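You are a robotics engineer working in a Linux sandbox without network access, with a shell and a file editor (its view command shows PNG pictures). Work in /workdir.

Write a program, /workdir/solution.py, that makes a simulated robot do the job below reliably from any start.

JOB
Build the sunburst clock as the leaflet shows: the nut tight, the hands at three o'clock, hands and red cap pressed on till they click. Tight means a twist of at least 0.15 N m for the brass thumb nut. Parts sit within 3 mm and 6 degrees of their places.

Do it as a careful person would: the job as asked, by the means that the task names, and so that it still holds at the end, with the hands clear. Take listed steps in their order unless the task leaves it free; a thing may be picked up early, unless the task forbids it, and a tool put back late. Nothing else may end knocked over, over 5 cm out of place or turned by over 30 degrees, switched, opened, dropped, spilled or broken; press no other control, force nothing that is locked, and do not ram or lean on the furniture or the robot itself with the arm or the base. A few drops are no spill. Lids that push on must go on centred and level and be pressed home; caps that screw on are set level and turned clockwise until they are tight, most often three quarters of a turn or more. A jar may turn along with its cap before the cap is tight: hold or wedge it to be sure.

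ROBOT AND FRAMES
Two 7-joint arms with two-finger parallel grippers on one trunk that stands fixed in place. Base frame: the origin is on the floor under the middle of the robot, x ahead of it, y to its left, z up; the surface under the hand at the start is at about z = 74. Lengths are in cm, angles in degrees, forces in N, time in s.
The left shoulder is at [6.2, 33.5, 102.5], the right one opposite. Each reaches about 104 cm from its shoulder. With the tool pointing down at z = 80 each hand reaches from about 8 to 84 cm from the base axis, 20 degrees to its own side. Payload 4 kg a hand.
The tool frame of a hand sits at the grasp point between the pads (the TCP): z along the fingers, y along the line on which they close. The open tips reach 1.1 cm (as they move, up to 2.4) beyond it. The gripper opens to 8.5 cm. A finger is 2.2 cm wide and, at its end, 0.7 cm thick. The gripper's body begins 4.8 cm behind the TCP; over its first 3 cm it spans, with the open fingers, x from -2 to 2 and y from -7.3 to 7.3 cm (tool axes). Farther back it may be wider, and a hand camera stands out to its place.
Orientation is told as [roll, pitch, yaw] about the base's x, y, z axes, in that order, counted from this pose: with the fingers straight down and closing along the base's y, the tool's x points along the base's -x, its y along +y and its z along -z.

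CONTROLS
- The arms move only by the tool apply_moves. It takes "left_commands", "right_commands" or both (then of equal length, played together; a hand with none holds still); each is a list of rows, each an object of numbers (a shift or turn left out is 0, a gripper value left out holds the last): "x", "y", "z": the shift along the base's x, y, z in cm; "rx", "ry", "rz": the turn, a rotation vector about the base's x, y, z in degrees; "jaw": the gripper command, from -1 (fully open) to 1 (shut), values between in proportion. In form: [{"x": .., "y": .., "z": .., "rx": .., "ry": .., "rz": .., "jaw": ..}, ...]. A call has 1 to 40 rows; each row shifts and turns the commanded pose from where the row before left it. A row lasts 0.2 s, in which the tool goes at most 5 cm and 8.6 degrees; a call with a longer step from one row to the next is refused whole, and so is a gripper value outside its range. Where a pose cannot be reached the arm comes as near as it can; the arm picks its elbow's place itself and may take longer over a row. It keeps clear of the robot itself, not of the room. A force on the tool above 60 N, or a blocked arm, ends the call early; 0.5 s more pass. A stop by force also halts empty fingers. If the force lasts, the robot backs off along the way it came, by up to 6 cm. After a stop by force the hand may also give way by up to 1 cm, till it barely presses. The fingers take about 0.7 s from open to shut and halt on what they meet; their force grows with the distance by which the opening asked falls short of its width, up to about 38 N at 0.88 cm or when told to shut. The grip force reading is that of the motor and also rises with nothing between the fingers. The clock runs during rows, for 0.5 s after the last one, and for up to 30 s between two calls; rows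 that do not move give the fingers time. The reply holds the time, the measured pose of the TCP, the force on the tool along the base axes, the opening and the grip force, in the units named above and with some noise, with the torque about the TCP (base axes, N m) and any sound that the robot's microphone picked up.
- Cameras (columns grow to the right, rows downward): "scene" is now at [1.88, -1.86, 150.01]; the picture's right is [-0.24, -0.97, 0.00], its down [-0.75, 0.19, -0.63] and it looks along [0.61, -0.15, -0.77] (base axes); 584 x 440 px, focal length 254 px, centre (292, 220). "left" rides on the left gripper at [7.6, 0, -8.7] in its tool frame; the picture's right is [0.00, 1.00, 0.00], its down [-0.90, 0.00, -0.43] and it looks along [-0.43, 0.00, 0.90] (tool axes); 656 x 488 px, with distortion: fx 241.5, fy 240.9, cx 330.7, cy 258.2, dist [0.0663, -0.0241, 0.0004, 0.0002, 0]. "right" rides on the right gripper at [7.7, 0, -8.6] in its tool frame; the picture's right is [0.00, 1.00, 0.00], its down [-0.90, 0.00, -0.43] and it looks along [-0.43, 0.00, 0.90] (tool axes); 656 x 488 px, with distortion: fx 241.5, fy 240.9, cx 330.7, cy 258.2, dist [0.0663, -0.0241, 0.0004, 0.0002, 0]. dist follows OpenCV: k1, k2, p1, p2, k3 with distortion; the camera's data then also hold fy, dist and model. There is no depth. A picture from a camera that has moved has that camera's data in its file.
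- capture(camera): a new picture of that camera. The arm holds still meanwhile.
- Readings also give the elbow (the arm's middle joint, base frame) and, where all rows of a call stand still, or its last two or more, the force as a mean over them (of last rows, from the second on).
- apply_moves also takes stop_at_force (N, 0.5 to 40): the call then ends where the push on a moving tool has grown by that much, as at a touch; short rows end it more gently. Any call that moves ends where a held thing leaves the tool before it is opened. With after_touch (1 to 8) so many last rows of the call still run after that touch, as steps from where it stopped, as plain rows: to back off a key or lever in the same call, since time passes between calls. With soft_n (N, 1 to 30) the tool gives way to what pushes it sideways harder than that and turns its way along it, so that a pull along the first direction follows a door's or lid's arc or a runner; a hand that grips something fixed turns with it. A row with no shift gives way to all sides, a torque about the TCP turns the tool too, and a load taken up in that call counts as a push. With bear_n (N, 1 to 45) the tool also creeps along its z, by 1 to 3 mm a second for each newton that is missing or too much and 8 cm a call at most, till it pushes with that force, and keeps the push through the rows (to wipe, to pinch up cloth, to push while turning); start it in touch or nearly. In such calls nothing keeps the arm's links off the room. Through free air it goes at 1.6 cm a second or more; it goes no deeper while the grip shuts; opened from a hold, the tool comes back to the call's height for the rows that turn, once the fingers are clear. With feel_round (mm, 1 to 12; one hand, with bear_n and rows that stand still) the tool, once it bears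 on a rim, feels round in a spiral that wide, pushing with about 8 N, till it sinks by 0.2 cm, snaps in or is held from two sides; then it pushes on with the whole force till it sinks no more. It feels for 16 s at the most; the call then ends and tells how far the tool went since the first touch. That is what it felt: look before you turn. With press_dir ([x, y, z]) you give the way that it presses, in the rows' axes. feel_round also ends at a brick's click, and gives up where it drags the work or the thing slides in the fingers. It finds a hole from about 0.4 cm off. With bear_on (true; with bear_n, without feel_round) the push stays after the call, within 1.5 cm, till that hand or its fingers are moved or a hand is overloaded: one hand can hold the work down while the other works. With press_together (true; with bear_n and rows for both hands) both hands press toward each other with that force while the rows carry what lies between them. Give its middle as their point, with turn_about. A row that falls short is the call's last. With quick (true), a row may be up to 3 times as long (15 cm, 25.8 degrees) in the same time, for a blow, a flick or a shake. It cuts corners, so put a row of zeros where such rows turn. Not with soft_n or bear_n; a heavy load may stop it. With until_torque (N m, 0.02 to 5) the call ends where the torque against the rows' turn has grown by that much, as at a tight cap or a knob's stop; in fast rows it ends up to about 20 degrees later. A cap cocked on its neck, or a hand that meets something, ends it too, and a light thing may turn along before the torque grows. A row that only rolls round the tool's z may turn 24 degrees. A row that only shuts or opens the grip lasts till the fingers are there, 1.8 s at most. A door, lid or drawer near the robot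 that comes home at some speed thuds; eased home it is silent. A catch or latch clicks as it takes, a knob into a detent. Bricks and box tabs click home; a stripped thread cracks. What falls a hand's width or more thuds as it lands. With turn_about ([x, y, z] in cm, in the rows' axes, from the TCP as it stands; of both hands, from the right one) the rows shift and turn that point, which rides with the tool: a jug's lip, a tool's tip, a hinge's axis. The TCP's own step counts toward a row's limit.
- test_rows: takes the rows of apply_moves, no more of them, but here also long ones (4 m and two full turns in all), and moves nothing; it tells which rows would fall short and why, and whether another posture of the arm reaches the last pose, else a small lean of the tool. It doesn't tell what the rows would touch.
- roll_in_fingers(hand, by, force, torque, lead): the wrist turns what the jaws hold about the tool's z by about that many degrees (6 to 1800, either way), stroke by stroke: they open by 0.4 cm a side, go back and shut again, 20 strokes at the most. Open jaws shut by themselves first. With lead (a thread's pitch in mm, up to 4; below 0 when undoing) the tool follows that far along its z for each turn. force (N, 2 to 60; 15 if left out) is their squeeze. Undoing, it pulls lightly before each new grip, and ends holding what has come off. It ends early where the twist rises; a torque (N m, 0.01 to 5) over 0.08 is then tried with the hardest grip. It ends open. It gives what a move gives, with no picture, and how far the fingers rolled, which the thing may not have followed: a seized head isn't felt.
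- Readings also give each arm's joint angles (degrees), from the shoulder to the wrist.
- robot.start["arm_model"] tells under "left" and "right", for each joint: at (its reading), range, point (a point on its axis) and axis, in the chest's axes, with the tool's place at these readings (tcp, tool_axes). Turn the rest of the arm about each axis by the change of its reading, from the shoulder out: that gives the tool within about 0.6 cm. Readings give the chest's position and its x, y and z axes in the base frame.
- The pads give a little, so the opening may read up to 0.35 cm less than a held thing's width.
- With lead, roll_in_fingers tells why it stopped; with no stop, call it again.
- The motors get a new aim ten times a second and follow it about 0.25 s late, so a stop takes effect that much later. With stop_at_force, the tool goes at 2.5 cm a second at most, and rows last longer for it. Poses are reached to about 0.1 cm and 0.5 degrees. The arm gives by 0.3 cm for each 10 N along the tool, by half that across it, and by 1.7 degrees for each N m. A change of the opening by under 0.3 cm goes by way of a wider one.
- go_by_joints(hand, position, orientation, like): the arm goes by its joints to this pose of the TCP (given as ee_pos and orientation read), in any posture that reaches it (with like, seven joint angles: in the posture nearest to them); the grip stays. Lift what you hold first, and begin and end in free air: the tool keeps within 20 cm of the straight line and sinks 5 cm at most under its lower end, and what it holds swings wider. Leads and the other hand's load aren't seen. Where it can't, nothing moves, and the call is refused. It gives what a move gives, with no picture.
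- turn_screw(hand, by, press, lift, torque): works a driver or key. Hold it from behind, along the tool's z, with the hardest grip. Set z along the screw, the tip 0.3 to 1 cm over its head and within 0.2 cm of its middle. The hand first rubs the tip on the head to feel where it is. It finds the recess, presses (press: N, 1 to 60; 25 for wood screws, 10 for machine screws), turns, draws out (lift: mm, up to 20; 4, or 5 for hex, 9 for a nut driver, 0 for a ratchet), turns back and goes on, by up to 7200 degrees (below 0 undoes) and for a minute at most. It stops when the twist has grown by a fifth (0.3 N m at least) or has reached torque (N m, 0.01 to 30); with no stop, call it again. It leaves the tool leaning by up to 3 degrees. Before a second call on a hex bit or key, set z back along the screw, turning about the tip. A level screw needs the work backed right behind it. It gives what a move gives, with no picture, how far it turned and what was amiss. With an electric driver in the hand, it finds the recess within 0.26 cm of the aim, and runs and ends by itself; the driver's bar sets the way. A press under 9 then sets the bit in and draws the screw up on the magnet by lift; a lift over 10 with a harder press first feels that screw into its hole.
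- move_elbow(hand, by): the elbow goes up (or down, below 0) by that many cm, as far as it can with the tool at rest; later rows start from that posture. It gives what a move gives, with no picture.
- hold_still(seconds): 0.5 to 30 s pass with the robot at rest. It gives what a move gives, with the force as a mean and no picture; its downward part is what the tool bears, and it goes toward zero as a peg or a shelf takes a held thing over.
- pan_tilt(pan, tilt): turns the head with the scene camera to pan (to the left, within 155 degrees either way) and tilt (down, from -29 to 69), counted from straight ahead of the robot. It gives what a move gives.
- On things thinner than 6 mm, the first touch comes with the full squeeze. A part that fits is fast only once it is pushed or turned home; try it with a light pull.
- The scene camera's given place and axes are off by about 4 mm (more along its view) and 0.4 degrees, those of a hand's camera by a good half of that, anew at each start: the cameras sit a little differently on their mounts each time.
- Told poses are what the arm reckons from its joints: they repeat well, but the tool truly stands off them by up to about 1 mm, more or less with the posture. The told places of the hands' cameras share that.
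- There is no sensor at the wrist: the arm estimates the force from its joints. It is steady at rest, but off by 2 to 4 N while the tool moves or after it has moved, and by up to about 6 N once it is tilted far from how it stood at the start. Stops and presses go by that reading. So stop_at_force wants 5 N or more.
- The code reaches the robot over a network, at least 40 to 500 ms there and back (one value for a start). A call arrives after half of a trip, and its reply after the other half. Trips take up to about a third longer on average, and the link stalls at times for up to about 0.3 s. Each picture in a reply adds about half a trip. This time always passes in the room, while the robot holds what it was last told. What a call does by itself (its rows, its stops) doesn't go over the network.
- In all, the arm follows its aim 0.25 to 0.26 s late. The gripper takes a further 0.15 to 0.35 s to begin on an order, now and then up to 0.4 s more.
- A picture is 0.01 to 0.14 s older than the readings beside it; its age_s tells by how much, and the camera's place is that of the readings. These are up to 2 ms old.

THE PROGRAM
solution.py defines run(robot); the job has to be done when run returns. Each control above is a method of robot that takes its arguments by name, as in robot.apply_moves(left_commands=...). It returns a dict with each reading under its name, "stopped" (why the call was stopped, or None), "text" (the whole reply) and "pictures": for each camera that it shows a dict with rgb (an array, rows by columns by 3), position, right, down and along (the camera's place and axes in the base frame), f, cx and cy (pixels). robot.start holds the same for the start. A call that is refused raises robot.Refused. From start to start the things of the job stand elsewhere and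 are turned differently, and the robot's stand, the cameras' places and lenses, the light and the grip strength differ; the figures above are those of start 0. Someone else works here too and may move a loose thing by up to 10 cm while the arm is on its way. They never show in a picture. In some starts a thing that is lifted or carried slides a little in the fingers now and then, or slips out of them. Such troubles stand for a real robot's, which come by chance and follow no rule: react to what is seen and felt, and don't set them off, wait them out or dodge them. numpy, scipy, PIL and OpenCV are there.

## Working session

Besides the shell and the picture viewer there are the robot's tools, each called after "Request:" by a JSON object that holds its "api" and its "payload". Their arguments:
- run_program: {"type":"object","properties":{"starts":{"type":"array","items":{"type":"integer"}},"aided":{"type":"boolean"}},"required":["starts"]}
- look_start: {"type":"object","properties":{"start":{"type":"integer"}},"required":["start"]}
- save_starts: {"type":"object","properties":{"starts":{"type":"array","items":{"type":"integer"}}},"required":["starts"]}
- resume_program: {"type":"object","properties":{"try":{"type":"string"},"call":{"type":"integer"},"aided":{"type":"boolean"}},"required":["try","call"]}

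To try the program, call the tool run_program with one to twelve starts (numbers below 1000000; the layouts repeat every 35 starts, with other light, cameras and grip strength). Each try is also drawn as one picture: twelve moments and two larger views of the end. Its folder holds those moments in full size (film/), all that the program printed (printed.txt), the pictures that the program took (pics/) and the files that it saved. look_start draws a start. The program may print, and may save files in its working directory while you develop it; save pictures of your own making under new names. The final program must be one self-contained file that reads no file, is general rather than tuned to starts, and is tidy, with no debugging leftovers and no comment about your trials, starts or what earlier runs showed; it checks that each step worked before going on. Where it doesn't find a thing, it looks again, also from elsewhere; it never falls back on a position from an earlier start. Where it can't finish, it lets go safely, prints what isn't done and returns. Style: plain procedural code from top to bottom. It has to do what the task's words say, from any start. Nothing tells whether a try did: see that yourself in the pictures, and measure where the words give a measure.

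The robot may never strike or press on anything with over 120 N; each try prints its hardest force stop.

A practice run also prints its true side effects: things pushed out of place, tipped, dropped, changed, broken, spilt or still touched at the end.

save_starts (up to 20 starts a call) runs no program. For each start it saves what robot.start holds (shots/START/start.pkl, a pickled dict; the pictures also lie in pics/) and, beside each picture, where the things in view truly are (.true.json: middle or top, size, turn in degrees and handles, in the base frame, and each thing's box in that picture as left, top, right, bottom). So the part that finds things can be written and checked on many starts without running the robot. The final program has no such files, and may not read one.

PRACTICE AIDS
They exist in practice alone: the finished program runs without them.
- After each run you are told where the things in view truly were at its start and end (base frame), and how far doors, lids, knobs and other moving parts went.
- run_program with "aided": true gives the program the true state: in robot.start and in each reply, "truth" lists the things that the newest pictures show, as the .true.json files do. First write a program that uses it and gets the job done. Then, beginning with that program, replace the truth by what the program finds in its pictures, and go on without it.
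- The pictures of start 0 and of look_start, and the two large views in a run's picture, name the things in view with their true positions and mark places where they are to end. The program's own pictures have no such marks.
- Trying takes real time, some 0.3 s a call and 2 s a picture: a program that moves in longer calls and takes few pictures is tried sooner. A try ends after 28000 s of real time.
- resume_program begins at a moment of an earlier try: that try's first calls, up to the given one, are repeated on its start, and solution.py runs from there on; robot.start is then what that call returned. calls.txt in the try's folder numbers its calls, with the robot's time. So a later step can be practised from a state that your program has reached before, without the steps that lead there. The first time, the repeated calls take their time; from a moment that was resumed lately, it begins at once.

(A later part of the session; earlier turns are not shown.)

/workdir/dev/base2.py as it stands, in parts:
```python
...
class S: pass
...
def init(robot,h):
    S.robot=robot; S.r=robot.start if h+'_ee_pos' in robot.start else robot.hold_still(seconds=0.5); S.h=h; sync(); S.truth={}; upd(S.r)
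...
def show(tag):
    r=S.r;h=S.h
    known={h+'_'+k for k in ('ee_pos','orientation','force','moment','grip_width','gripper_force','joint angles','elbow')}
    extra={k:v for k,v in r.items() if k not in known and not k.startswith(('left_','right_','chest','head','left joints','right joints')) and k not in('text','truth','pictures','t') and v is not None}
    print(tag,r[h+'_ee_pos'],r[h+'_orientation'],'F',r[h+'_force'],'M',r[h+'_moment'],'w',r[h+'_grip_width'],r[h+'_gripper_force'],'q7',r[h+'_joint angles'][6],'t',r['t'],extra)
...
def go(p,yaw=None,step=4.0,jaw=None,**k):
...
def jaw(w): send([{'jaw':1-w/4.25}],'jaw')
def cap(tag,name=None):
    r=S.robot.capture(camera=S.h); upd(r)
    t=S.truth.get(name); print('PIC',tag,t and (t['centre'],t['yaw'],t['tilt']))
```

```bash
cd /workdir; cut -c1-700 $(ls -d runs/* | tail -1)/printed.txt; ls runs
```

```text
PIC start ([62.5, 40.0, 79.4], -42.0, 0)
go [62.46 40.08 81.22] -90 [62.45, 40.09, 81.33] [0.0, -0.1, -90.0] F [2.4, -0.3, 1.6] M [0.01, -0.14, 0.08] w 2.38 31.1 q7 -87.7 t 88.2 {}
go [62.46 40.08 81.22] -135 [62.45, 40.06, 81.34] [0.4, 0.2, -135.4] F [3.0, 0.6, 1.7] M [-0.19, -0.14, -0.04] w 2.38 31.4 q7 -49.1 t 90.3 {}
PIC turn ([62.4, 40.0, 79.4], -88.0, 1)
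go [62.46 40.08 81.22] -180 [62.47, 40.03, 81.33] [0.0, 0.2, 179.8] F [2.6, -0.4, 1.6] M [-0.08, -0.34, 0.03] w 2.31 31.0 q7 -11.6 t 92.8 {}
PIC turn ([62.4, 40.0, 79.4], -132.0, 1)
go [62.46 40.08 81.22] -225 [62.46, 40.03, 81.32] [-0.1, 0.3, 134.6] F [3.3, -1.1, 2.0] M [0.01, -0.07, 0.1] w 2.31 31.0 q7 27.1 t 95.3 {}
PIC turn ([62.4, 40.1, 79.4], -178.0, 1)
go [62.46 40.08 81.22] -270 [62.42, 40.01, 81.26] [-0.2, 0.2, 90.0] F [2.0, -1.8, 0.5] M [-0.24, -0.16, 0.15] w 2.31 31.3 q7 66.3 t 97.7 {}
PIC turn ([62.4, 40.1, 79.4], 138.0, 0)
roll [62.41, 40.01, 81.21] [-0.3, -0.1, 89.6] F [-0.1, 0.8, 0.3] M [-0.25, 0.01, 0.01] w 3.56 0.0 q7 76.4 t 130.0 {'fingers rolled': 360.0, 'strokes': 4}
t: 130.0
left_ee_pos: [62.41, 40.01, 81.21]
left_orientation: [-0.3, -0.1, 89.6]
left_force: [-0.1, 0.8, 0.3]
left_mean force: [0.22, 0.74, 0.21]
left_moment: [-0.25, 0.01, 0.01]
left_grip_width: 3.56
left_gripper_force: 0.0
left_joint angles: [-23.8, 52.7, -32.4, 77.1, 30.2, 58.5, 76.4]
left_elbow: [36.19, 47.01, 128.2]
right_ee_pos: [37.63, -0.67, 99.39]
right_orientation: [0.0, 0.0, -0.1]
right_force: [-0.4, -0.4, -1.0]
right_mean force: [-0.5, -0.4, -0.81]
right_moment: [0.17, -0.18, -0.01]
right_grip_width: 8.51
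right_gripper_force: 0.0
right_joint angles: [45.2, 22.1, -0.4, 88.6, 0.1, 69.3, 134.3]
right_elbow: [17.48, -22.09, 141.51]
chest position: [-0.01, -0.0, 102.48]
chest axes: [[1.0, 0.0, 0.0], [0.0, 1.0, 0.0], [0.0, 0.0, 1.0]]
head pan, tilt: [34.7, 52.2]
fingers rolled: 360.0
strokes: 4
PIC rolled ([62.5, 40.0, 79.2], 137.0, 0)
roll [62.43, 39.96, 81.18] [-0.1, -0.3, 89.6] F [-1.2, 0.9, 0.2] M [-0.27, -0.1, 0.07] w 3.56 0.1 q7 80.4 t 162.6 {'fingers rolled': 360.0, 'strokes': 4}
PIC rolled ([62.5, 40.0, 79.1], 137.0, 0)
roll [62.45, 39.98, 81.09] [-0.2, -0.7, 89.6] F [-0.1, 0.0, 0.3] M [-0.12, -0.08, 0.04] w 3.56 0.1 q7 81.4 t 195.4 {'fingers rolled': 360.0, 'strokes': 4}
PIC rolled ([62.5, 40.0, 79.0], 138.0, 0)
roll [62.5, 39.97, 80.95] [-0.7, -0.6, 89.2] F [-0.1, 0.3, -0.1] M [-0.14, 0.04, 0.04] w 3.56 0.0 q7 82.3 t 228.3 {'fingers rolled': 360.0, 'strokes': 4}
PIC rolled ([62.5, 40.0, 78.9], 137.0, 0)
roll [62.49, 39.95, 80.97] [-0.9, -1.0, 89.4] F [-0.1, 0.4, 0.7] M [-0.19, 0.15, 0.05] w 3.56 0.0 q7 81.9 t 261.2 {'fingers rolled': 360.0, 'strokes': 4}
PIC rolled ([62.5, 40.0, 78.7], 137.0, 0)
roll [62.44, 39.99, 81.06] [-1.3, -0.2, 138.3] F [-1.1, 0.5, 0.6] M [-0.22, -0.33, -0.13] w 3.56 0.1 q7 41.4 t 288.6 {'stopped': 'the twist at the wrist rose to the torque asked for', 'fingers rolled': 181.0, 'strokes': 4}
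PIC rolled ([62.5, 40.0, 78.7], -55.0, 0)
002_start1
004_start3
005_start3
006_start3
007_start14
008_start14
```

```bash
cd /workdir; tail -3 runs/008_start14/calls.txt; cat dev/base2.py > solution.py; cat >> solution.py <<'E'
def run(robot):
    init(robot,'left'); name='brass thumb nut'
    go([62.47,40.03,81.0],S.yaw+55); 
    jaw(0); S.r=robot.hold_still(seconds=1); show('still')
    for i in range(24):
        go(S.p,S.yaw-3); 
        if i%2: cap('turn',name); print(S.truth['clock movement']['yaw'])
E
```

```text
65 261.5 s capture
66 288.6 s roll_in_fingers
67 288.9 s capture
```

Request:
{"api": "resume_program", "payload": {"try": "008_start14", "call": 67, "aided": true}}

```text
start 14: the program ran to its end; ended at 324 s after 39 calls; force stops 0; side effects: clock nut is still touched; picture: runs/009_start14/film.png
truly, at the start (base frame, cm): gold sunburst middle [63.2, 62.5, 75.7], turned -156.0 degrees; marble clock face middle [67.3, 21.3, 75.7], turned 46.0 degrees; purple spacer ring middle [49.9, -0.1, 75.2], turned -150.0 degrees; brass thumb nut middle [62.6, 6.5, 75.2], turned -41.0 degrees; short hour hand middle [46.6, 30.2, 75.2], turned 104.0 degrees; long minute hand middle [47.6, 17.4, 75.2], turned -29.0 degrees; red shaft cap middle [50.8, 9.0, 75.4], turned -95.0 degrees; clock movement middle [62.5, 40.0, 78.3], turned -90.0 degrees; blue project board middle [60.5, 40.0, 75.0], turned -90.0 degrees
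truly, at the end (base frame, cm): gold sunburst middle [62.4, 40.1, 77.3], turned -94.0 degrees; marble clock face middle [62.5, 40.1, 77.8], turned -95.0 degrees; purple spacer ring middle [62.5, 40.0, 77.8], turned -154.0 degrees; brass thumb nut middle [62.5, 40.0, 78.7], turned -64.0 degrees; short hour hand middle [46.6, 30.2, 75.2], turned 104.0 degrees; long minute hand middle [47.6, 17.4, 75.2], turned -29.0 degrees; red shaft cap middle [50.8, 9.0, 75.4], turned -95.0 degrees; clock movement middle [62.5, 40.0, 78.3], turned -91.0 degrees; blue project board middle [60.5, 40.0, 75.0], turned -90.0 degrees; clock leaflet middle [93.2, 45.7, 87.3], turned -98.0 degrees
 M [-0.23, 0.14, 0.02] w 2.31 30.9 q7 18.6 t 305.2 {}
go [62.47 40.03 81.  ] 163 [62.46, 40.03, 81.0] [-0.2, -0.2, 163.8] F [-0.2, 0.5, 0.5] M [-0.19, 0.03, 0.05] w 2.31 30.5 q7 21.0 t 306.2 {}
PIC turn ([62.5, 40.0, 78.7], -60.0, 0)
-91.0
go [62.47 40.03 81.  ] 160 [62.48, 40.03, 81.0] [0.0, 0.1, 160.7] F [0.2, -0.2, 0.5] M [-0.22, 0.01, 0.14] w 2.38 30.9 q7 23.8 t 307.6 {}
go [62.47 40.03 81.  ] 157 [62.48, 40.03, 81.0] [-0.1, 0.1, 157.8] F [0.3, 0.0, 0.4] M [-0.28, 0.07, 0.2] w 2.38 30.5 q7 26.2 t 308.6 {}
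PIC turn ([62.5, 40.0, 78.7], -62.0, 0)
-91.0
go [62.47 40.03 81.  ] 154 [62.48, 40.03, 81.0] [-0.1, 0.1, 154.9] F [0.2, 0.1, 0.5] M [-0.16, 0.02, 0.09] w 2.38 30.8 q7 28.6 t 310.1 {}
go [62.47 40.03 81.  ] 151 [62.49, 40.02, 81.0] [-0.2, 0.1, 151.8] F [1.5, 0.2, 0.1] M [-0.2, 0.13, 0.05] w 2.41 31.1 q7 31.0 t 311.1 {}
PIC turn ([62.5, 40.0, 78.7], -62.0, 0)
-91.0
go [62.47 40.03 81.  ] 148 [62.49, 40.02, 81.0] [-0.2, 0.1, 148.6] F [0.6, -0.6, 0.4] M [-0.17, 0.11, 0.07] w 2.41 31.0 q7 33.7 t 312.5 {}
go [62.47 40.03 81.  ] 145 [62.5, 40.01, 81.0] [-0.2, 0.1, 145.5] F [1.0, 0.0, 1.0] M [-0.24, 0.13, 0.01] w 2.41 30.4 q7 36.3 t 313.5 {}
PIC turn ([62.5, 40.0, 78.7], -63.0, 0)
-91.0
go [62.47 40.03 81.  ] 142 [62.5, 40.01, 81.0] [-0.2, 0.1, 142.6] F [0.8, 0.0, 1.0] M [-0.22, 0.1, 0.15] w 2.41 30.7 q7 38.7 t 315.0 {}
go [62.47 40.03 81.  ] 139 [62.45, 40.05, 81.0] [-0.3, 0.2, 139.5] F [1.9, -0.5, 1.3] M [-0.2, 0.17, 0.11] w 2.38 30.4 q7 41.3 t 315.9 {}
PIC turn ([62.5, 40.0, 78.7], -63.0, 0)
-91.0
go [62.47 40.03 81.  ] 136 [62.46, 40.07, 81.02] [0.1, 0.0, 136.4] F [1.2, 0.2, 1.4] M [0.01, -0.13, 0.05] w 2.38 31.1 q7 44.1 t 317.4 {}
go [62.47 40.03 81.  ] 133 [62.43, 40.07, 81.03] [0.1, -0.1, 133.5] F [0.7, 0.1, 1.2] M [-0.07, 0.03, 0.17] w 2.31 30.6 q7 46.4 t 318.4 {}
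PIC turn ([62.5, 40.0, 78.7], -63.0, 0)
-91.0
go [62.47 40.03 81.  ] 130 [62.46, 40.04, 81.03] [0.0, -0.1, 130.8] F [0.1, 0.3, 1.2] M [-0.03, -0.11, 0.28] w 2.31 30.8 q7 48.6 t 319.8 {}
go [62.47 40.03 81.  ] 127 [62.46, 40.03, 81.03] [0.0, -0.1, 127.7] F [0.8, 0.0, 0.5] M [-0.09, -0.04, 0.28] w 2.38 30.7 q7 51.1 t 320.8 {}
PIC turn ([62.5, 40.0, 78.7], -63.0, 0)
-91.0
go [62.47 40.03 81.  ] 124 [62.46, 40.03, 81.04] [0.0, -0.1, 125.0] F [0.5, 0.3, 0.1] M [-0.16, -0.12, 0.17] w 2.38 30.6 q7 53.4 t 322.3 {}
go [62.47 40.03 81.  ] 121 [62.47, 40.03, 81.04] [-0.1, -0.1, 121.6] F [0.1, 0.3, -0.8] M [-0.1, -0.11, 0.19] w 2.41 30.7 q7 56.3 t 323.3 {}
PIC turn ([62.5, 40.0, 78.7], -64.0, 0)
-91.0
```

```bash
cd /workdir; cut -c1-400 $(ls -d runs/* | tail -1)/printed.txt
```

```text
go [62.47 40.03 81.  ] 193 [62.43, 40.06, 80.98] [-0.1, 0.0, -166.5] F [0.6, 0.1, 0.0] M [-0.24, -0.01, 0.01] w 3.56 0.1 q7 -3.4 t 291.2 {}
jaw [62.44, 40.04, 81.01] [-0.1, 0.0, -166.6] F [0.7, 0.1, -0.3] M [-0.23, 0.09, 0.01] w 2.38 30.8 q7 -3.3 t 292.6 {}
still [62.44, 40.03, 81.01] [-0.1, 0.0, -166.6] F [0.9, 0.3, -0.1] M [-0.27, 0.08, 0.0] w 2.38 30.8 q7 -3.3 t 294.4 {}
go [62.47 40.03 81.  ] 190 [62.44, 40.01, 81.01] [-0.1, 0.0, -169.3] F [0.7, -0.2, -0.2] M [-0.25, 0.02, 0.18] w 2.38 30.2 q7 -1.1 t 295.4 {}
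go [62.47 40.03 81.  ] 187 [62.45, 40.01, 81.01] [-0.1, 0.1, -172.2] F [1.3, 0.6, -0.5] M [-0.21, -0.03, 0.22] w 2.38 30.2 q7 1.2 t 296.4 {}
PIC turn ([62.5, 40.0, 78.7], -59.0, 0)
-91.0
go [62.47 40.03 81.  ] 184 [62.45, 40.01, 81.01] [-0.1, 0.1, -175.2] F [1.2, 0.9, -1.1] M [-0.36, 0.05, 0.35] w 2.41 30.6 q7 3.8 t 297.9 {}
go [62.47 40.03 81.  ] 181 [62.45, 40.01, 81.01] [-0.2, 0.1, -178.4] F [1.0, 0.7, -0.1] M [-0.43, 0.13, 0.21] w 2.41 30.8 q7 6.4 t 298.9 {}
PIC turn ([62.5, 40.0, 78.7], -59.0, 0)
-91.0
go [62.47 40.03 81.  ] 178 [62.46, 40.02, 80.99] [-0.2, 0.0, 178.8] F [0.8, 0.8, 0.1] M [-0.28, 0.11, 0.22] w 2.41 31.1 q7 8.7 t 300.3 {}
go [62.47 40.03 81.  ] 175 [62.47, 40.02, 80.99] [-0.2, 0.1, 175.5] F [0.2, -0.2, 0.0] M [-0.11, -0.09, 0.23] w 2.41 30.1 q7 11.4 t 301.3 {}
PIC turn ([62.5, 40.0, 78.7], -60.0, 0)
-91.0
go [62.47 40.03 81.  ] 172 [62.47, 40.02, 81.0] [-0.3, 0.1, 172.4] F [0.4, 0.5, 0.4] M [-0.21, -0.07, 0.11] w 2.38 31.0 q7 13.9 t 302.7 {}
go [62.47 40.03 81.  ] 169 [62.48, 40.02, 81.0] [-0.3, 0.1, 169.5] F [0.0, 0.9, 0.8] M [-0.33, -0.13, 0.05] w 2.38 30.8 q7 16.3 t 303.7 {}
PIC turn ([62.5, 40.0, 78.7], -60.0, 0)
-91.0
go [62.47 40.03 81.  ] 166 [62.48, 40.02, 81.0] [-0.3, 0.1, 166.7] F [0.6, 0.6, 1.2] M [-0.23, 0.14, 0.02] w 2.31 30.9 q7 18.6 t 305.2 {}
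go [62.47 40.03 81.  ] 163 [62.46, 40.03, 81.0] [-0.2, -0.2, 163.8] F [-0.2, 0.5, 0.5] M [-0.19, 0.03, 0.05] w 2.31 30.5 q7 21.0 t 306.2 {}
PIC turn ([62.5, 40.0, 78.7], -60.0, 0)
-91.0
go [62.47 40.03 81.  ] 160 [62.48, 40.03, 81.0] [0.0, 0.1, 160.7] F [0.2, -0.2, 0.5] M [-0.22, 0.01, 0.14] w 2.38 30.9 q7 23.8 t 307.6 {}
go [62.47 40.03 81.  ] 157 [62.48, 40.03, 81.0] [-0.1, 0.1, 157.8] F [0.3, 0.0, 0.4] M [-0.28, 0.07, 0.2] w 2.38 30.5 q7 26.2 t 308.6 {}
PIC turn ([62.5, 40.0, 78.7], -62.0, 0)
-91.0
go [62.47 40.03 81.  ] 154 [62.48, 40.03, 81.0] [-0.1, 0.1, 154.9] F [0.2, 0.1, 0.5] M [-0.16, 0.02, 0.09] w 2.38 30.8 q7 28.6 t 310.1 {}
go [62.47 40.03 81.  ] 151 [62.49, 40.02, 81.0] [-0.2, 0.1, 151.8] F [1.5, 0.2, 0.1] M [-0.2, 0.13, 0.05] w 2.41 31.1 q7 31.0 t 311.1 {}
PIC turn ([62.5, 40.0, 78.7], -62.0, 0)
-91.0
go [62.47 40.03 81.  ] 148 [62.49, 40.02, 81.0] [-0.2, 0.1, 148.6] F [0.6, -0.6, 0.4] M [-0.17, 0.11, 0.07] w 2.41 31.0 q7 33.7 t 312.5 {}
go [62.47 40.03 81.  ] 145 [62.5, 40.01, 81.0] [-0.2, 0.1, 145.5] F [1.0, 0.0, 1.0] M [-0.24, 0.13, 0.01] w 2.41 30.4 q7 36.3 t 313.5 {}
PIC turn ([62.5, 40.0, 78.7], -63.0, 0)
-91.0
go [62.47 40.03 81.  ] 142 [62.5, 40.01, 81.0] [-0.2, 0.1, 142.6] F [0.8, 0.0, 1.0] M [-0.22, 0.1, 0.15] w 2.41 30.7 q7 38.7 t 315.0 {}
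go [62.47 40.03 81.  ] 139 [62.45, 40.05, 81.0] [-0.3, 0.2, 139.5] F [1.9, -0.5, 1.3] M [-0.2, 0.17, 0.11] w 2.38 30.4 q7 41.3 t 315.9 {}
PIC turn ([62.5, 40.0, 78.7], -63.0, 0)
-91.0
go [62.47 40.03 81.  ] 136 [62.46, 40.07, 81.02] [0.1, 0.0, 136.4] F [1.2, 0.2, 1.4] M [0.01, -0.13, 0.05] w 2.38 31.1 q7 44.1 t 317.4 {}
go [62.47 40.03 81.  ] 133 [62.43, 40.07, 81.03] [0.1, -0.1, 133.5] F [0.7, 0.1, 1.2] M [-0.07, 0.03, 0.17] w 2.31 30.6 q7 46.4 t 318.4 {}
PIC turn ([62.5, 40.0, 78.7], -63.0, 0)
-91.0
go [62.47 40.03 81.  ] 130 [62.46, 40.04, 81.03] [0.0, -0.1, 130.8] F [0.1, 0.3, 1.2] M [-0.03, -0.11, 0.28] w 2.31 30.8 q7 48.6 t 319.8 {}
go [62.47 40.03 81.  ] 127 [62.46, 40.03, 81.03] [0.0, -0.1, 127.7] F [0.8, 0.0, 0.5] M [-0.09, -0.04, 0.28] w 2.38 30.7 q7 51.1 t 320.8 {}
PIC turn ([62.5, 40.0, 78.7], -63.0, 0)
-91.0
go [62.47 40.03 81.  ] 124 [62.46, 40.03, 81.04] [0.0, -0.1, 125.0] F [0.5, 0.3, 0.1] M [-0.16, -0.12, 0.17] w 2.38 30.6 q7 53.4 t 322.3 {}
go [62.47 40.03 81.  ] 121 [62.47, 40.03, 81.04] [-0.1, -0.1, 121.6] F [0.1, 0.3, -0.8] M [-0.1, -0.11, 0.19] w 2.41 30.7 q7 56.3 t 323.3 {}
PIC turn ([62.5, 40.0, 78.7], -64.0, 0)
-91.0
```

```bash
cd /workdir; tail -1 runs/009_start14/calls.txt; cat dev/base2.py > solution.py; cat >> solution.py <<'E'
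def u(a): return np.array([np.cos(np.radians(a)),np.sin(np.radians(a))])
def yawfit(y): return (y+300)%360-300
def run(robot):
    init(robot,'left'); S.yaw=yawfit(S.yaw)
    jaw(3.5); go([*S.p[:2],88]); go([55,30,92],-90); cap('all')
    M=np.array([62.47,40.03])
    for name,off,da,final,seat in (('short hour hand',1.4,0,-91,79.35),('long minute hand',2.25,90,-1,80.3),('red shaft cap',0,0,-90,81.15)):
        t=S.truth[name]; a=t['yaw']+da; c=np.array(t['centre'][:2])-off*u(a); z=77.35
        g=yawfit(a+180) if off else -90; f=yawfit(final+180) if off else -90
        go([*S.p[:2],88]); go([*c,88],g,jaw=0.35); go([*c,80]); cap('above',name); go([*c,z]); jaw(0); cap('grip',name); go([*c,80]); cap('lifted',name); go([*c,85]); go([*M,85],f); cap('hover',name)
        go([*M,z+seat-74.8+0.9],step=0.25,stop_at_force=8); cap('down',name)
        for i in range(20):
            go(S.p+[0,0,-0.1]); 
            if i%3==2: cap('press',name)
            if S.r['left_force'][2]>25: break
        cap('pressed',name); print(S.r['text'])
        go(S.p+[0,0,0.6]); jaw(2.6); go([*S.p[:2],86]); cap('after',name)
    go([60,36,84],-45); cap('end')
E
```

```text
106 323.6 s capture
```

Request:
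{"api": "resume_program", "payload": {"try": "009_start14", "call": 106, "aided": true}}

```text
start 14: the program ran to its end; ended at 472 s after 141 calls; force stops 0; side effects: none; picture: runs/010_start14/film.png
truly, at the start (base frame, cm): gold sunburst middle [63.2, 62.5, 75.7], turned -156.0 degrees; marble clock face middle [67.3, 21.3, 75.7], turned 46.0 degrees; purple spacer ring middle [49.9, -0.1, 75.2], turned -150.0 degrees; brass thumb nut middle [62.6, 6.5, 75.2], turned -41.0 degrees; short hour hand middle [46.6, 30.2, 75.2], turned 104.0 degrees; long minute hand middle [47.6, 17.4, 75.2], turned -29.0 degrees; red shaft cap middle [50.8, 9.0, 75.4], turned -95.0 degrees; clock movement middle [62.5, 40.0, 78.3], turned -90.0 degrees; blue project board middle [60.5, 40.0, 75.0], turned -90.0 degrees
truly, at the end (base frame, cm): gold sunburst middle [62.5, 40.1, 77.3], turned -93.0 degrees; marble clock face middle [62.6, 40.1, 77.8], turned -94.0 degrees; purple spacer ring middle [62.5, 40.1, 77.8], turned -153.0 degrees; brass thumb nut middle [62.5, 40.0, 78.7], turned -63.0 degrees; short hour hand middle [62.5, 38.6, 79.8], turned -90.0 degrees; long minute hand middle [64.8, 40.0, 80.7], turned -91.0 degrees; red shaft cap middle [62.5, 40.0, 81.7], turned -96.0 degrees; blue project board middle [60.5, 40.0, 75.0], turned -90.0 degrees; clock leaflet middle [93.2, 45.7, 87.3], turned -98.0 degrees
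.8 t 456.5 {}
go [62.47 40.03 83.2 ] -90 [62.5, 40.01, 83.7] [0.3, 0.1, -90.3] F [1.4, 0.2, 7.7] M [-0.16, 0.36, -0.08] w 1.49 30.6 q7 -72.7 t 457.5 {'heard': 'snap'}
go [62.47 40.03 83.1 ] -90 [62.52, 40.01, 83.69] [0.2, 0.1, -90.3] F [-0.8, 0.3, 9.9] M [-0.12, 0.29, 0.0] w 1.49 31.0 q7 -72.8 t 458.5 {}
PIC press ([62.5, 40.0, 81.7], -96.0, 0)
go [62.47 40.03 83.  ] -90 [62.52, 40.01, 83.69] [0.4, 0.1, -90.3] F [0.5, -0.1, 11.1] M [-0.12, 0.27, 0.04] w 1.49 30.3 q7 -72.7 t 459.9 {}
go [62.47 40.03 82.9 ] -90 [62.52, 40.01, 83.69] [0.4, 0.1, -90.3] F [-0.1, -0.1, 12.8] M [-0.16, 0.28, 0.02] w 1.49 30.4 q7 -72.7 t 460.9 {}
go [62.47 40.03 82.8 ] -90 [62.52, 40.02, 83.69] [0.4, 0.1, -90.3] F [-0.5, 0.2, 14.3] M [-0.24, 0.34, 0.01] w 1.49 30.6 q7 -72.7 t 461.9 {}
PIC press ([62.5, 40.0, 81.7], -96.0, 0)
go [62.47 40.03 82.7 ] -90 [62.52, 40.02, 83.69] [0.4, 0.1, -90.3] F [-1.2, 0.1, 15.9] M [-0.2, 0.34, 0.01] w 1.49 31.1 q7 -72.7 t 463.4 {}
go [62.47 40.03 82.6 ] -90 [62.52, 40.02, 83.69] [0.4, 0.1, -90.3] F [-1.7, -0.1, 17.5] M [-0.19, 0.36, 0.01] w 1.49 31.0 q7 -72.7 t 464.4 {}
PIC pressed ([62.5, 40.0, 81.7], -96.0, 0)
t: 464.4
left_ee_pos: [62.52, 40.02, 83.69]
left_orientation: [0.4, 0.1, -90.3]
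left_force: [-1.7, -0.1, 17.5]
left_moment: [-0.19, 0.36, 0.01]
left_grip_width: 1.49
left_gripper_force: 31.0
left_joint angles: [1.3, 46.6, 15.9, 77.1, -13.6, 57.8, -72.7]
left_elbow: [36.7, 32.8, 131.28]
right_ee_pos: [37.59, -0.69, 99.41]
right_orientation: [0.0, 0.0, -0.1]
right_force: [-1.3, 0.2, -0.9]
right_moment: [-0.01, -0.35, -0.04]
right_grip_width: 8.51
right_gripper_force: 0.1
right_joint angles: [44.9, 22.1, -0.8, 88.6, 0.3, 69.3, 134.2]
right_elbow: [17.6, -22.19, 141.5]
left joints allow a turn about the tool's z of: [290.0, -130.0]
chest position: [-0.05, -0.02, 102.48]
chest axes: [[1.0, 0.0, 0.0005], [0.0, 1.0, 0.0003], [-0.0005, -0.0003, 1.0]]
head pan, tilt: [34.7, 52.2]
go [62.47 40.03 83.2 ] -90 [62.52, 40.02, 83.69] [0.4, 0.1, -90.3] F [1.5, 0.2, 8.2] M [-0.16, 0.24, 0.02] w 1.49 30.7 q7 -72.7 t 465.8 {}
jaw [62.51, 40.02, 83.68] [0.3, 0.1, -90.3] F [1.6, 1.0, -0.3] M [-0.23, 0.17, -0.01] w 2.61 0.0 q7 -72.7 t 467.6 {}
go [62.47 40.03 86.  ] -90 [62.5, 40.0, 86.05] [0.2, 0.1, -90.3] F [0.3, -0.7, -0.8] M [-0.2, 0.13, -0.12] w 2.61 0.0 q7 -73.1 t 468.6 {}
PIC after ([62.5, 40.0, 81.7], -96.0, 0)
go [60. 36. 84.] -45 [59.97, 36.02, 83.96] [0.3, 0.1, -44.9] F [0.0, 0.6, 0.2] M [-0.16, 0.11, 0.15] w 2.61 0.1 q7 -114.2 t 471.0 {}
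PIC end None
```

```bash
cd /workdir; grep -v -E '^(left|right|chest|head|t:)' $(ls -d runs/* | tail -1)/printed.txt | cut -c1-220
```

```text
jaw [62.48, 40.03, 81.04] [-0.1, -0.1, 121.4] F [-0.1, 0.3, -0.4] M [-0.08, -0.13, -0.04] w 3.46 0.1 q7 56.3 t 325.6 {}
go [62.48 40.03 88.  ] -238 [62.45, 40.04, 88.04] [-0.1, 0.0, 121.5] F [0.1, 0.9, 0.0] M [-0.17, -0.05, -0.11] w 3.46 0.0 q7 57.4 t 327.0 {}
go [55. 30. 92.] -90 [54.95, 30.02, 91.98] [0.2, 0.1, -90.2] F [0.6, 0.6, 0.7] M [-0.24, 0.14, 0.0] w 3.46 0.0 q7 -81.8 t 331.6 {}
PIC all None
go [55. 30. 88.] -90 [55.05, 30.01, 88.02] [0.1, 0.1, -90.4] F [-0.3, 1.0, -0.2] M [-0.4, -0.02, -0.14] w 3.46 0.1 q7 -80.4 t 333.0 {}
go [46.94 28.84 88.  ] -76 [46.88, 28.86, 87.94] [0.1, 0.2, -76.3] F [0.3, 0.3, 0.8] M [-0.05, 0.1, -0.09] w 2.77 0.1 q7 -94.5 t 334.6 {}
go [46.94 28.84 80.  ] -76 [46.91, 28.89, 79.95] [0.0, 0.3, -76.4] F [-0.3, 0.8, 0.1] M [-0.21, 0.07, 0.11] w 2.77 0.1 q7 -89.3 t 336.0 {}
PIC above ([46.6, 30.2, 75.2], 104.0, 0)
go [46.94 28.84 77.35] -76 [46.92, 28.85, 77.33] [0.0, 0.3, -76.4] F [0.5, 1.0, 0.1] M [-0.38, 0.06, 0.0] w 2.77 0.0 q7 -87.6 t 337.4 {}
jaw [46.91, 28.86, 77.32] [0.0, 0.2, -76.4] F [0.4, 1.0, 0.3] M [-0.38, 0.08, 0.01] w 1.58 31.1 q7 -87.6 t 339.0 {}
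PIC grip ([46.6, 30.2, 75.2], 103.0, 0)
go [46.94 28.84 80.  ] -76 [46.93, 28.8, 80.04] [0.1, 0.2, -76.4] F [0.3, -0.3, -0.7] M [-0.19, 0.07, -0.08] w 1.58 30.8 q7 -89.2 t 340.4 {}
PIC lifted ([46.6, 30.2, 77.9], 103.0, 0)
go [46.94 28.84 85.  ] -76 [46.91, 28.81, 85.0] [0.0, 0.2, -76.4] F [0.9, -0.3, -0.7] M [-0.02, 0.08, 0.16] w 1.58 30.6 q7 -92.3 t 342.1 {}
go [62.47 40.03 85.  ] -271 [62.43, 39.98, 84.91] [0.1, 0.2, 88.8] F [-0.3, 0.2, -0.7] M [-0.31, -0.07, -0.05] w 1.58 30.5 q7 83.0 t 347.9 {}
PIC hover ([62.4, 38.6, 82.8], -91.0, 0)
go [62.47 40.03 82.8 ] -271 [62.47, 40.05, 82.7] [0.1, 0.2, 89.0] F [0.4, 0.9, -0.3] M [-0.23, 0.06, -0.08] w 1.58 31.1 q7 82.4 t 351.0 {}
PIC down ([62.4, 38.6, 80.6], -91.0, 0)
go [62.47 40.03 82.7 ] -271 [62.48, 40.04, 82.65] [0.0, 0.2, 89.0] F [0.3, 0.4, 0.2] M [-0.18, 0.04, -0.07] w 1.58 30.8 q7 82.4 t 352.4 {}
go [62.47 40.03 82.6 ] -271 [62.48, 40.04, 82.56] [0.0, 0.2, 89.0] F [0.7, 0.1, -0.2] M [-0.16, 0.14, -0.04] w 1.58 30.6 q7 82.4 t 353.4 {}
go [62.47 40.03 82.5 ] -271 [62.47, 40.04, 82.43] [0.0, 0.2, 89.0] F [0.7, 0.4, -0.1] M [-0.23, 0.05, -0.04] w 1.58 31.1 q7 82.3 t 354.4 {}
PIC press ([62.4, 38.6, 80.3], -91.0, 0)
go [62.47 40.03 82.4 ] -271 [62.47, 40.03, 82.34] [0.0, 0.2, 89.0] F [0.6, 0.3, 0.1] M [-0.16, -0.05, 0.0] w 1.58 30.9 q7 82.3 t 355.9 {}
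go [62.47 40.03 82.3 ] -271 [62.48, 40.05, 82.22] [0.0, 0.2, 89.0] F [0.6, 0.2, 0.4] M [-0.11, 0.02, 0.03] w 1.58 30.6 q7 82.3 t 356.9 {}
go [62.47 40.03 82.2 ] -271 [62.47, 40.02, 82.15] [0.0, 0.2, 89.0] F [0.8, 0.6, 0.2] M [-0.16, -0.08, 0.05] w 1.58 31.2 q7 82.2 t 357.9 {}
PIC press ([62.4, 38.6, 80.0], -91.0, 0)
go [62.47 40.03 82.1 ] -271 [62.46, 40.02, 82.14] [0.0, 0.2, 89.0] F [0.7, 0.3, 0.1] M [-0.12, -0.09, 0.05] w 1.58 30.8 q7 82.2 t 359.3 {}
go [62.47 40.03 82.  ] -271 [62.48, 40.04, 82.02] [0.0, 0.2, 89.0] F [0.9, 0.7, 0.4] M [-0.26, -0.01, 0.02] w 1.58 30.9 q7 82.2 t 360.3 {}
go [62.47 40.03 81.9 ] -271 [62.5, 40.04, 81.98] [0.0, 0.2, 89.0] F [0.9, 1.2, 1.7] M [-0.24, -0.03, 0.01] w 1.58 30.6 q7 82.2 t 361.3 {}
PIC press ([62.5, 38.6, 79.9], -91.0, 0)
go [62.47 40.03 81.8 ] -271 [62.49, 40.01, 81.88] [0.1, 0.2, 89.0] F [0.8, 0.7, 3.0] M [-0.2, 0.1, -0.02] w 1.58 30.9 q7 82.2 t 362.7 {'heard': 'snap'}
go [62.47 40.03 81.7 ] -271 [62.49, 40.01, 81.88] [0.1, 0.2, 89.0] F [0.0, 0.8, 4.5] M [-0.2, 0.08, 0.01] w 1.58 30.9 q7 82.2 t 363.7 {}
go [62.47 40.03 81.6 ] -271 [62.49, 40.01, 81.88] [0.1, 0.2, 89.0] F [-0.3, 0.7, 6.3] M [-0.19, 0.11, 0.0] w 1.58 30.9 q7 82.2 t 364.7 {}
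PIC press ([62.5, 38.6, 79.8], -91.0, 0)
go [62.47 40.03 81.5 ] -271 [62.5, 40.01, 81.88] [0.0, 0.2, 89.0] F [-0.9, 0.4, 7.6] M [-0.16, 0.16, 0.0] w 1.58 31.2 q7 82.2 t 366.2 {}
go [62.47 40.03 81.4 ] -271 [62.5, 40.02, 81.88] [0.0, 0.2, 89.0] F [-0.6, -0.3, 9.1] M [-0.2, 0.17, 0.01] w 1.58 30.8 q7 82.2 t 367.2 {}
go [62.47 40.03 81.3 ] -271 [62.5, 40.01, 81.88] [0.0, 0.1, 89.0] F [-2.4, 0.3, 11.1] M [-0.13, 0.14, -0.03] w 1.58 31.3 q7 82.1 t 368.2 {}
PIC press ([62.5, 38.6, 79.8], -91.0, 0)
go [62.47 40.03 81.2 ] -271 [62.5, 40.02, 81.87] [-0.1, 0.2, 89.0] F [-1.7, -0.4, 12.0] M [-0.17, 0.19, -0.03] w 1.58 30.7 q7 82.2 t 369.6 {}
go [62.47 40.03 81.1 ] -271 [62.51, 40.02, 81.87] [0.0, 0.1, 89.0] F [-3.2, 0.4, 14.1] M [-0.13, 0.2, -0.02] w 1.58 31.2 q7 82.1 t 370.6 {}
go [62.47 40.03 81.  ] -271 [62.51, 40.02, 81.87] [-0.1, 0.2, 89.0] F [-3.4, -0.3, 15.3] M [-0.17, 0.17, 0.0] w 1.58 31.0 q7 82.1 t 371.6 {}
PIC press ([62.5, 38.6, 79.8], -91.0, 0)
go [62.47 40.03 80.9 ] -271 [62.51, 40.03, 81.87] [-0.3, 0.1, 89.0] F [-2.2, 0.2, 16.4] M [-0.24, 0.19, -0.05] w 1.58 31.0 q7 82.0 t 373.1 {}
go [62.47 40.03 80.8 ] -271 [62.51, 40.03, 81.86] [-0.3, 0.1, 89.0] F [-3.1, 0.3, 18.2] M [-0.23, 0.15, -0.04] w 1.58 31.1 q7 82.0 t 374.1 {}
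PIC pressed ([62.5, 38.6, 79.8], -91.0, 0)
go [62.47 40.03 81.4 ] -271 [62.51, 40.03, 81.87] [-0.3, 0.1, 89.0] F [0.2, 0.5, 8.5] M [-0.21, 0.02, -0.02] w 1.58 30.7 q7 82.0 t 375.5 {}
jaw [62.5, 40.03, 81.87] [-0.3, 0.1, 89.0] F [0.6, 1.0, 0.0] M [-0.25, 0.07, -0.1] w 2.61 0.0 q7 82.0 t 377.5 {}
go [62.47 40.03 86.  ] -271 [62.37, 40.01, 86.02] [-0.2, 0.2, 88.5] F [0.4, 1.1, -0.3] M [-0.2, 0.09, -0.04] w 2.61 0.0 q7 83.6 t 378.7 {}
PIC after ([62.5, 38.6, 79.8], -91.0, 0)
go [62.47 40.03 88.  ] -271 [62.36, 40.1, 87.98] [-0.2, 0.1, 88.6] F [0.1, 0.6, -1.3] M [-0.14, 0.11, -0.23] w 2.61 0.0 q7 84.1 t 380.1 {}
go [46.51 15.43 88.  ] -119 [46.4, 15.45, 87.95] [0.2, 0.2, -118.8] F [0.1, -0.2, 0.9] M [-0.2, 0.02, -0.05] w 2.81 0.0 q7 -77.8 t 384.8 {}
go [46.51 15.43 80.  ] -119 [46.54, 15.41, 79.92] [0.0, 0.1, -119.1] F [0.3, 0.7, -0.5] M [-0.28, 0.02, 0.06] w 2.81 0.1 q7 -75.4 t 386.2 {}
PIC above ([47.6, 17.4, 75.2], -29.0, 0)
go [46.51 15.43 77.35] -119 [46.44, 15.49, 77.32] [0.0, 0.1, -119.0] F [2.0, 0.5, -0.7] M [-0.27, 0.28, 0.02] w 2.81 0.1 q7 -74.6 t 387.6 {}
jaw [46.45, 15.48, 77.31] [0.1, 0.1, -119.0] F [1.9, 0.4, -0.4] M [-0.21, 0.27, 0.02] w 1.58 30.7 q7 -74.6 t 389.2 {}
PIC grip ([47.6, 17.4, 75.2], -30.0, 0)
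go [46.51 15.43 80.  ] -119 [46.5, 15.41, 80.02] [0.2, 0.2, -119.1] F [1.0, 1.1, -0.8] M [-0.37, 0.18, -0.01] w 1.58 30.4 q7 -75.2 t 390.7 {}
PIC lifted ([47.6, 17.3, 77.9], -30.0, 0)
go [46.51 15.43 85.  ] -119 [46.52, 15.43, 85.0] [0.1, 0.1, -119.1] F [0.4, 0.1, -1.0] M [-0.12, 0.14, -0.05] w 1.58 30.5 q7 -76.4 t 392.3 {}
go [62.47 40.03 85.  ] -181 [62.44, 40.05, 84.95] [0.3, 0.5, 178.7] F [1.3, -0.3, 0.2] M [-0.16, 0.08, -0.05] w 1.58 30.9 q7 5.9 t 394.7 {}
PIC hover ([64.7, 40.0, 82.9], -92.0, 0)
go [62.47 40.03 83.75] -181 [62.5, 40.05, 83.7] [0.1, -0.2, 178.9] F [1.6, -0.6, 0.3] M [0.02, 0.13, 0.07] w 1.58 30.5 q7 5.5 t 397.1 {}
PIC down ([64.7, 40.0, 81.6], -92.0, 1)
go [62.47 40.03 83.65] -181 [62.5, 40.05, 83.63] [0.1, -0.1, 178.9] F [1.3, -0.1, -0.2] M [-0.15, 0.16, 0.03] w 1.58 30.7 q7 5.5 t 398.6 {}
go [62.47 40.03 83.55] -181 [62.51, 40.04, 83.5] [0.1, -0.1, 178.9] F [1.1, -0.5, 0.2] M [0.02, 0.19, -0.04] w 1.58 30.9 q7 5.5 t 399.6 {}
go [62.47 40.03 83.45] -181 [62.5, 40.02, 83.43] [0.1, -0.1, 178.9] F [1.2, -0.1, 0.5] M [-0.07, 0.25, -0.07] w 1.58 31.5 q7 5.5 t 400.6 {}
PIC press ([64.7, 40.0, 81.3], -92.0, 1)
go [62.47 40.03 83.35] -181 [62.5, 40.04, 83.31] [0.1, -0.1, 178.9] F [1.2, 0.0, 0.6] M [-0.15, 0.15, 0.06] w 1.58 30.2 q7 5.5 t 402.1 {}
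go [62.47 40.03 83.25] -181 [62.49, 40.04, 83.19] [0.1, -0.1, 178.9] F [1.8, 0.0, 1.1] M [-0.3, 0.17, 0.01] w 1.58 30.8 q7 4.6 t 403.1 {}
go [62.47 40.03 83.15] -181 [62.46, 40.03, 83.1] [0.1, -0.1, 178.9] F [1.7, 0.5, 0.7] M [-0.38, 0.25, -0.01] w 1.58 31.2 q7 4.6 t 404.1 {}
PIC press ([64.7, 40.0, 81.0], -92.0, 1)
go [62.47 40.03 83.05] -181 [62.49, 40.04, 83.0] [0.1, -0.1, 178.9] F [1.3, 0.5, 0.4] M [-0.42, 0.27, 0.03] w 1.58 31.1 q7 4.6 t 405.5 {}
go [62.47 40.03 82.95] -181 [62.49, 40.04, 82.92] [0.1, -0.1, 178.9] F [1.2, 0.4, 0.9] M [-0.42, 0.22, 0.02] w 1.58 30.9 q7 4.6 t 406.5 {}
go [62.47 40.03 82.85] -181 [62.51, 40.04, 82.89] [0.1, -0.1, 178.9] F [1.6, 0.5, 2.6] M [-0.36, 0.31, 0.04] w 1.58 30.7 q7 4.6 t 407.5 {}
PIC press ([64.7, 39.9, 80.8], -92.0, 1)
go [62.47 40.03 82.75] -181 [62.49, 40.02, 82.82] [0.1, -0.1, 178.9] F [1.6, 0.9, 2.7] M [-0.43, 0.31, 0.02] w 1.58 31.3 q7 4.6 t 408.9 {'heard': 'snap'}
go [62.47 40.03 82.65] -181 [62.51, 40.04, 82.77] [0.1, -0.1, 178.9] F [1.2, 0.8, 3.3] M [-0.37, 0.27, 0.05] w 1.58 30.8 q7 4.6 t 409.9 {}
go [62.47 40.03 82.55] -181 [62.52, 40.04, 82.77] [0.1, -0.1, 178.9] F [0.8, 1.1, 5.0] M [-0.43, 0.31, 0.05] w 1.58 30.1 q7 4.6 t 410.9 {}
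PIC press ([64.7, 39.9, 80.7], -92.0, 0)
go [62.47 40.03 82.45] -181 [62.53, 40.04, 82.77] [0.1, 0.0, 178.9] F [0.4, 0.6, 7.1] M [-0.38, 0.32, 0.01] w 1.58 30.9 q7 4.7 t 412.4 {}
go [62.47 40.03 82.35] -181 [62.53, 40.03, 82.76] [0.1, 0.1, 178.9] F [1.0, 1.6, 7.8] M [-0.44, 0.27, 0.01] w 1.58 30.7 q7 4.6 t 413.4 {}
go [62.47 40.03 82.25] -181 [62.54, 40.03, 82.76] [0.1, 0.0, 178.9] F [-0.8, 0.9, 9.9] M [-0.49, 0.25, 0.0] w 1.58 30.8 q7 4.7 t 414.4 {}
PIC press ([64.8, 39.9, 80.7], -92.0, 0)
go [62.47 40.03 82.15] -181 [62.54, 40.03, 82.76] [0.1, 0.2, 178.9] F [0.9, 0.5, 10.8] M [-0.45, 0.3, -0.03] w 1.58 30.2 q7 4.7 t 415.8 {}
go [62.47 40.03 82.05] -181 [62.54, 40.03, 82.76] [0.1, 0.1, 178.9] F [-0.8, 1.3, 12.3] M [-0.44, 0.3, -0.04] w 1.58 30.6 q7 4.6 t 416.8 {}
go [62.47 40.03 81.95] -181 [62.54, 40.03, 82.76] [0.1, 0.2, 178.9] F [-0.7, 0.5, 13.8] M [-0.48, 0.33, -0.03] w 1.58 31.2 q7 4.7 t 417.8 {}
PIC press ([64.8, 39.9, 80.7], -92.0, 0)
go [62.47 40.03 81.85] -181 [62.55, 40.03, 82.76] [0.1, 0.2, 178.9] F [-1.0, 0.3, 15.5] M [-0.47, 0.39, -0.05] w 1.58 30.6 q7 4.6 t 419.3 {}
go [62.47 40.03 81.75] -181 [62.55, 40.03, 82.76] [0.1, 0.2, 179.0] F [-1.5, 0.3, 17.1] M [-0.45, 0.37, -0.07] w 1.58 31.1 q7 4.6 t 420.3 {}
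PIC pressed ([64.8, 39.9, 80.7], -92.0, 0)
go [62.47 40.03 82.35] -181 [62.55, 40.04, 82.76] [0.1, 0.2, 179.0] F [1.1, 0.3, 9.2] M [-0.37, 0.23, -0.07] w 1.58 30.6 q7 4.6 t 421.7 {}
jaw [62.53, 40.03, 82.75] [0.1, 0.2, 179.0] F [1.7, 0.8, 1.2] M [-0.37, 0.29, -0.06] w 2.61 0.1 q7 4.6 t 423.6 {}
go [62.47 40.03 86.  ] -181 [62.41, 40.05, 85.99] [0.1, 0.2, 179.0] F [-0.1, 0.3, -1.1] M [-0.37, -0.1, -0.22] w 2.61 0.1 q7 4.9 t 424.6 {}
PIC after ([64.8, 40.0, 80.7], -92.0, 0)
go [62.47 40.03 88.  ] -181 [62.4, 40.05, 87.91] [0.1, 0.2, 179.0] F [0.1, 0.8, -0.5] M [-0.37, 0.03, 0.08] w 2.61 0.1 q7 5.0 t 426.0 {}
go [50.8  9.  88. ] -90 [50.75, 9.02, 87.96] [0.0, 0.0, -90.1] F [0.2, 0.2, 0.5] M [-0.28, 0.11, -0.05] w 2.81 0.1 q7 -107.7 t 429.3 {}
go [50.8  9.  80. ] -90 [50.78, 9.07, 79.93] [0.0, 0.0, -90.2] F [0.9, 0.6, 0.2] M [-0.12, 0.04, 0.11] w 2.81 0.1 q7 -105.4 t 430.9 {}
PIC above ([50.8, 9.0, 75.4], -95.0, 0)
go [50.8   9.   77.35] -90 [50.83, 8.98, 77.35] [0.0, -0.1, -90.1] F [0.1, 0.1, 0.1] M [0.0, -0.05, 0.18] w 2.81 0.1 q7 -104.7 t 432.3 {}
jaw [50.81, 8.99, 77.36] [0.0, -0.1, -90.2] F [0.4, 0.0, 0.0] M [0.0, -0.05, 0.09] w 1.49 31.2 q7 -104.7 t 433.9 {}
PIC grip ([50.8, 9.0, 75.4], -96.0, 0)
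go [50.8  9.  80. ] -90 [50.81, 9.0, 80.02] [0.1, -0.1, -90.2] F [0.0, -0.8, -0.6] M [-0.08, -0.02, -0.13] w 1.49 30.9 q7 -105.2 t 435.4 {}
PIC lifted ([50.8, 9.0, 78.0], -96.0, 0)
go [50.8  9.  85. ] -90 [50.77, 9.01, 85.0] [0.1, -0.1, -90.2] F [0.1, 0.0, 0.6] M [-0.14, -0.03, -0.18] w 1.49 30.8 q7 -106.5 t 437.0 {}
go [62.47 40.03 85.  ] -90 [62.5, 40.02, 85.01] [0.0, 0.0, -90.4] F [0.5, 0.3, 0.0] M [-0.06, 0.0, 0.01] w 1.49 30.7 q7 -72.9 t 439.6 {}
PIC hover ([62.5, 40.1, 83.1], -96.0, 0)
go [62.47 40.03 84.6 ] -90 [62.45, 40.08, 84.54] [0.1, 0.1, -90.3] F [0.8, 0.5, 0.7] M [-0.06, 0.19, -0.08] w 1.49 31.0 q7 -72.9 t 441.3 {}
PIC down ([62.5, 40.1, 82.6], -96.0, 0)
go [62.47 40.03 84.5 ] -90 [62.44, 40.05, 84.45] [0.1, 0.1, -90.3] F [0.7, 0.3, 0.1] M [0.0, 0.17, -0.13] w 1.49 30.3 q7 -72.9 t 442.7 {}
go [62.47 40.03 84.4 ] -90 [62.44, 40.07, 84.34] [0.1, 0.1, -90.3] F [0.7, 0.2, -0.2] M [-0.02, 0.11, -0.02] w 1.49 30.7 q7 -72.9 t 443.7 {}
go [62.47 40.03 84.3 ] -90 [62.46, 40.06, 84.26] [0.1, 0.1, -90.3] F [0.9, -0.3, -0.1] M [0.03, 0.12, 0.0] w 1.49 31.0 q7 -72.8 t 444.7 {}
PIC press ([62.5, 40.1, 82.3], -96.0, 0)
go [62.47 40.03 84.2 ] -90 [62.48, 40.04, 84.17] [0.1, 0.1, -90.3] F [1.0, -0.3, 0.6] M [0.02, 0.05, 0.0] w 1.49 30.8 q7 -72.8 t 446.2 {}
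go [62.47 40.03 84.1 ] -90 [62.46, 40.07, 84.05] [0.1, 0.1, -90.3] F [1.6, -0.3, 0.4] M [-0.01, 0.05, -0.06] w 1.49 30.6 q7 -72.8 t 447.2 {}
go [62.47 40.03 84.  ] -90 [62.47, 40.07, 83.95] [0.1, 0.1, -90.3] F [1.1, -0.2, -0.1] M [-0.05, 0.08, -0.03] w 1.49 31.2 q7 -72.8 t 448.2 {}
PIC press ([62.5, 40.1, 82.0], -96.0, 0)
go [62.47 40.03 83.9 ] -90 [62.44, 40.04, 83.85] [0.1, 0.1, -90.3] F [2.0, 0.2, 0.2] M [-0.11, 0.22, -0.03] w 1.49 30.7 q7 -72.8 t 449.6 {}
go [62.47 40.03 83.8 ] -90 [62.45, 40.05, 83.81] [0.1, 0.1, -90.3] F [1.6, 0.4, 1.3] M [-0.14, 0.25, 0.01] w 1.49 30.9 q7 -72.8 t 450.6 {}
go [62.47 40.03 83.7 ] -90 [62.45, 40.05, 83.8] [0.1, 0.1, -90.3] F [1.5, 0.5, 2.0] M [-0.15, 0.22, 0.01] w 1.49 31.1 q7 -72.8 t 451.6 {}
PIC press ([62.5, 40.1, 81.9], -96.0, 0)
go [62.47 40.03 83.6 ] -90 [62.46, 40.05, 83.8] [0.1, 0.1, -90.3] F [0.8, 0.3, 3.9] M [-0.12, 0.22, 0.0] w 1.49 30.7 q7 -72.8 t 453.1 {}
go [62.47 40.03 83.5 ] -90 [62.5, 40.05, 83.8] [0.1, 0.1, -90.3] F [0.5, 0.3, 5.1] M [-0.1, 0.26, -0.02] w 1.49 30.6 q7 -72.8 t 454.1 {}
go [62.47 40.03 83.4 ] -90 [62.51, 40.04, 83.8] [0.3, 0.2, -90.3] F [1.2, 0.5, 6.1] M [-0.07, 0.27, -0.01] w 1.49 30.6 q7 -72.8 t 455.0 {}
PIC press ([62.5, 40.1, 81.8], -96.0, 0)
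go [62.47 40.03 83.3 ] -90 [62.53, 40.03, 83.79] [0.3, 0.2, -90.3] F [0.9, 0.6, 7.5] M [-0.1, 0.28, -0.03] w 1.49 31.2 q7 -72.8 t 456.5 {}
go [62.47 40.03 83.2 ] -90 [62.5, 40.01, 83.7] [0.3, 0.1, -90.3] F [1.4, 0.2, 7.7] M [-0.16, 0.36, -0.08] w 1.49 30.6 q7 -72.7 t 457.5 {'heard': 'snap'}
go [62.47 40.03 83.1 ] -90 [62.52, 40.01, 83.69] [0.2, 0.1, -90.3] F [-0.8, 0.3, 9.9] M [-0.12, 0.29, 0.0] w 1.49 31.0 q7 -72.8 t 458.5 {}
PIC press ([62.5, 40.0, 81.7], -96.0, 0)
go [62.47 40.03 83.  ] -90 [62.52, 40.01, 83.69] [0.4, 0.1, -90.3] F [0.5, -0.1, 11.1] M [-0.12, 0.27, 0.04] w 1.49 30.3 q7 -72.7 t 459.9 {}
go [62.47 40.03 82.9 ] -90 [62.52, 40.01, 83.69] [0.4, 0.1, -90.3] F [-0.1, -0.1, 12.8] M [-0.16, 0.28, 0.02] w 1.49 30.4 q7 -72.7 t 460.9 {}
go [62.47 40.03 82.8 ] -90 [62.52, 40.02, 83.69] [0.4, 0.1, -90.3] F [-0.5, 0.2, 14.3] M [-0.24, 0.34, 0.01] w 1.49 30.6 q7 -72.7 t 461.9 {}
PIC press ([62.5, 40.0, 81.7], -96.0, 0)
go [62.47 40.03 82.7 ] -90 [62.52, 40.02, 83.69] [0.4, 0.1, -90.3] F [-1.2, 0.1, 15.9] M [-0.2, 0.34, 0.01] w 1.49 31.1 q7 -72.7 t 463.4 {}
go [62.47 40.03 82.6 ] -90 [62.52, 40.02, 83.69] [0.4, 0.1, -90.3] F [-1.7, -0.1, 17.5] M [-0.19, 0.36, 0.01] w 1.49 31.0 q7 -72.7 t 464.4 {}
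PIC pressed ([62.5, 40.0, 81.7], -96.0, 0)
go [62.47 40.03 83.2 ] -90 [62.52, 40.02, 83.69] [0.4, 0.1, -90.3] F [1.5, 0.2, 8.2] M [-0.16, 0.24, 0.02] w 1.49 30.7 q7 -72.7 t 465.8 {}
jaw [62.51, 40.02, 83.68] [0.3, 0.1, -90.3] F [1.6, 1.0, -0.3] M [-0.23, 0.17, -0.01] w 2.61 0.0 q7 -72.7 t 467.6 {}
go [62.47 40.03 86.  ] -90 [62.5, 40.0, 86.05] [0.2, 0.1, -90.3] F [0.3, -0.7, -0.8] M [-0.2, 0.13, -0.12] w 2.61 0.0 q7 -73.1 t 468.6 {}
PIC after ([62.5, 40.0, 81.7], -96.0, 0)
go [60. 36. 84.] -45 [59.97, 36.02, 83.96] [0.3, 0.1, -44.9] F [0.0, 0.6, 0.2] M [-0.16, 0.11, 0.15] w 2.61 0.1 q7 -114.2 t 471.0 {}
PIC end None
```

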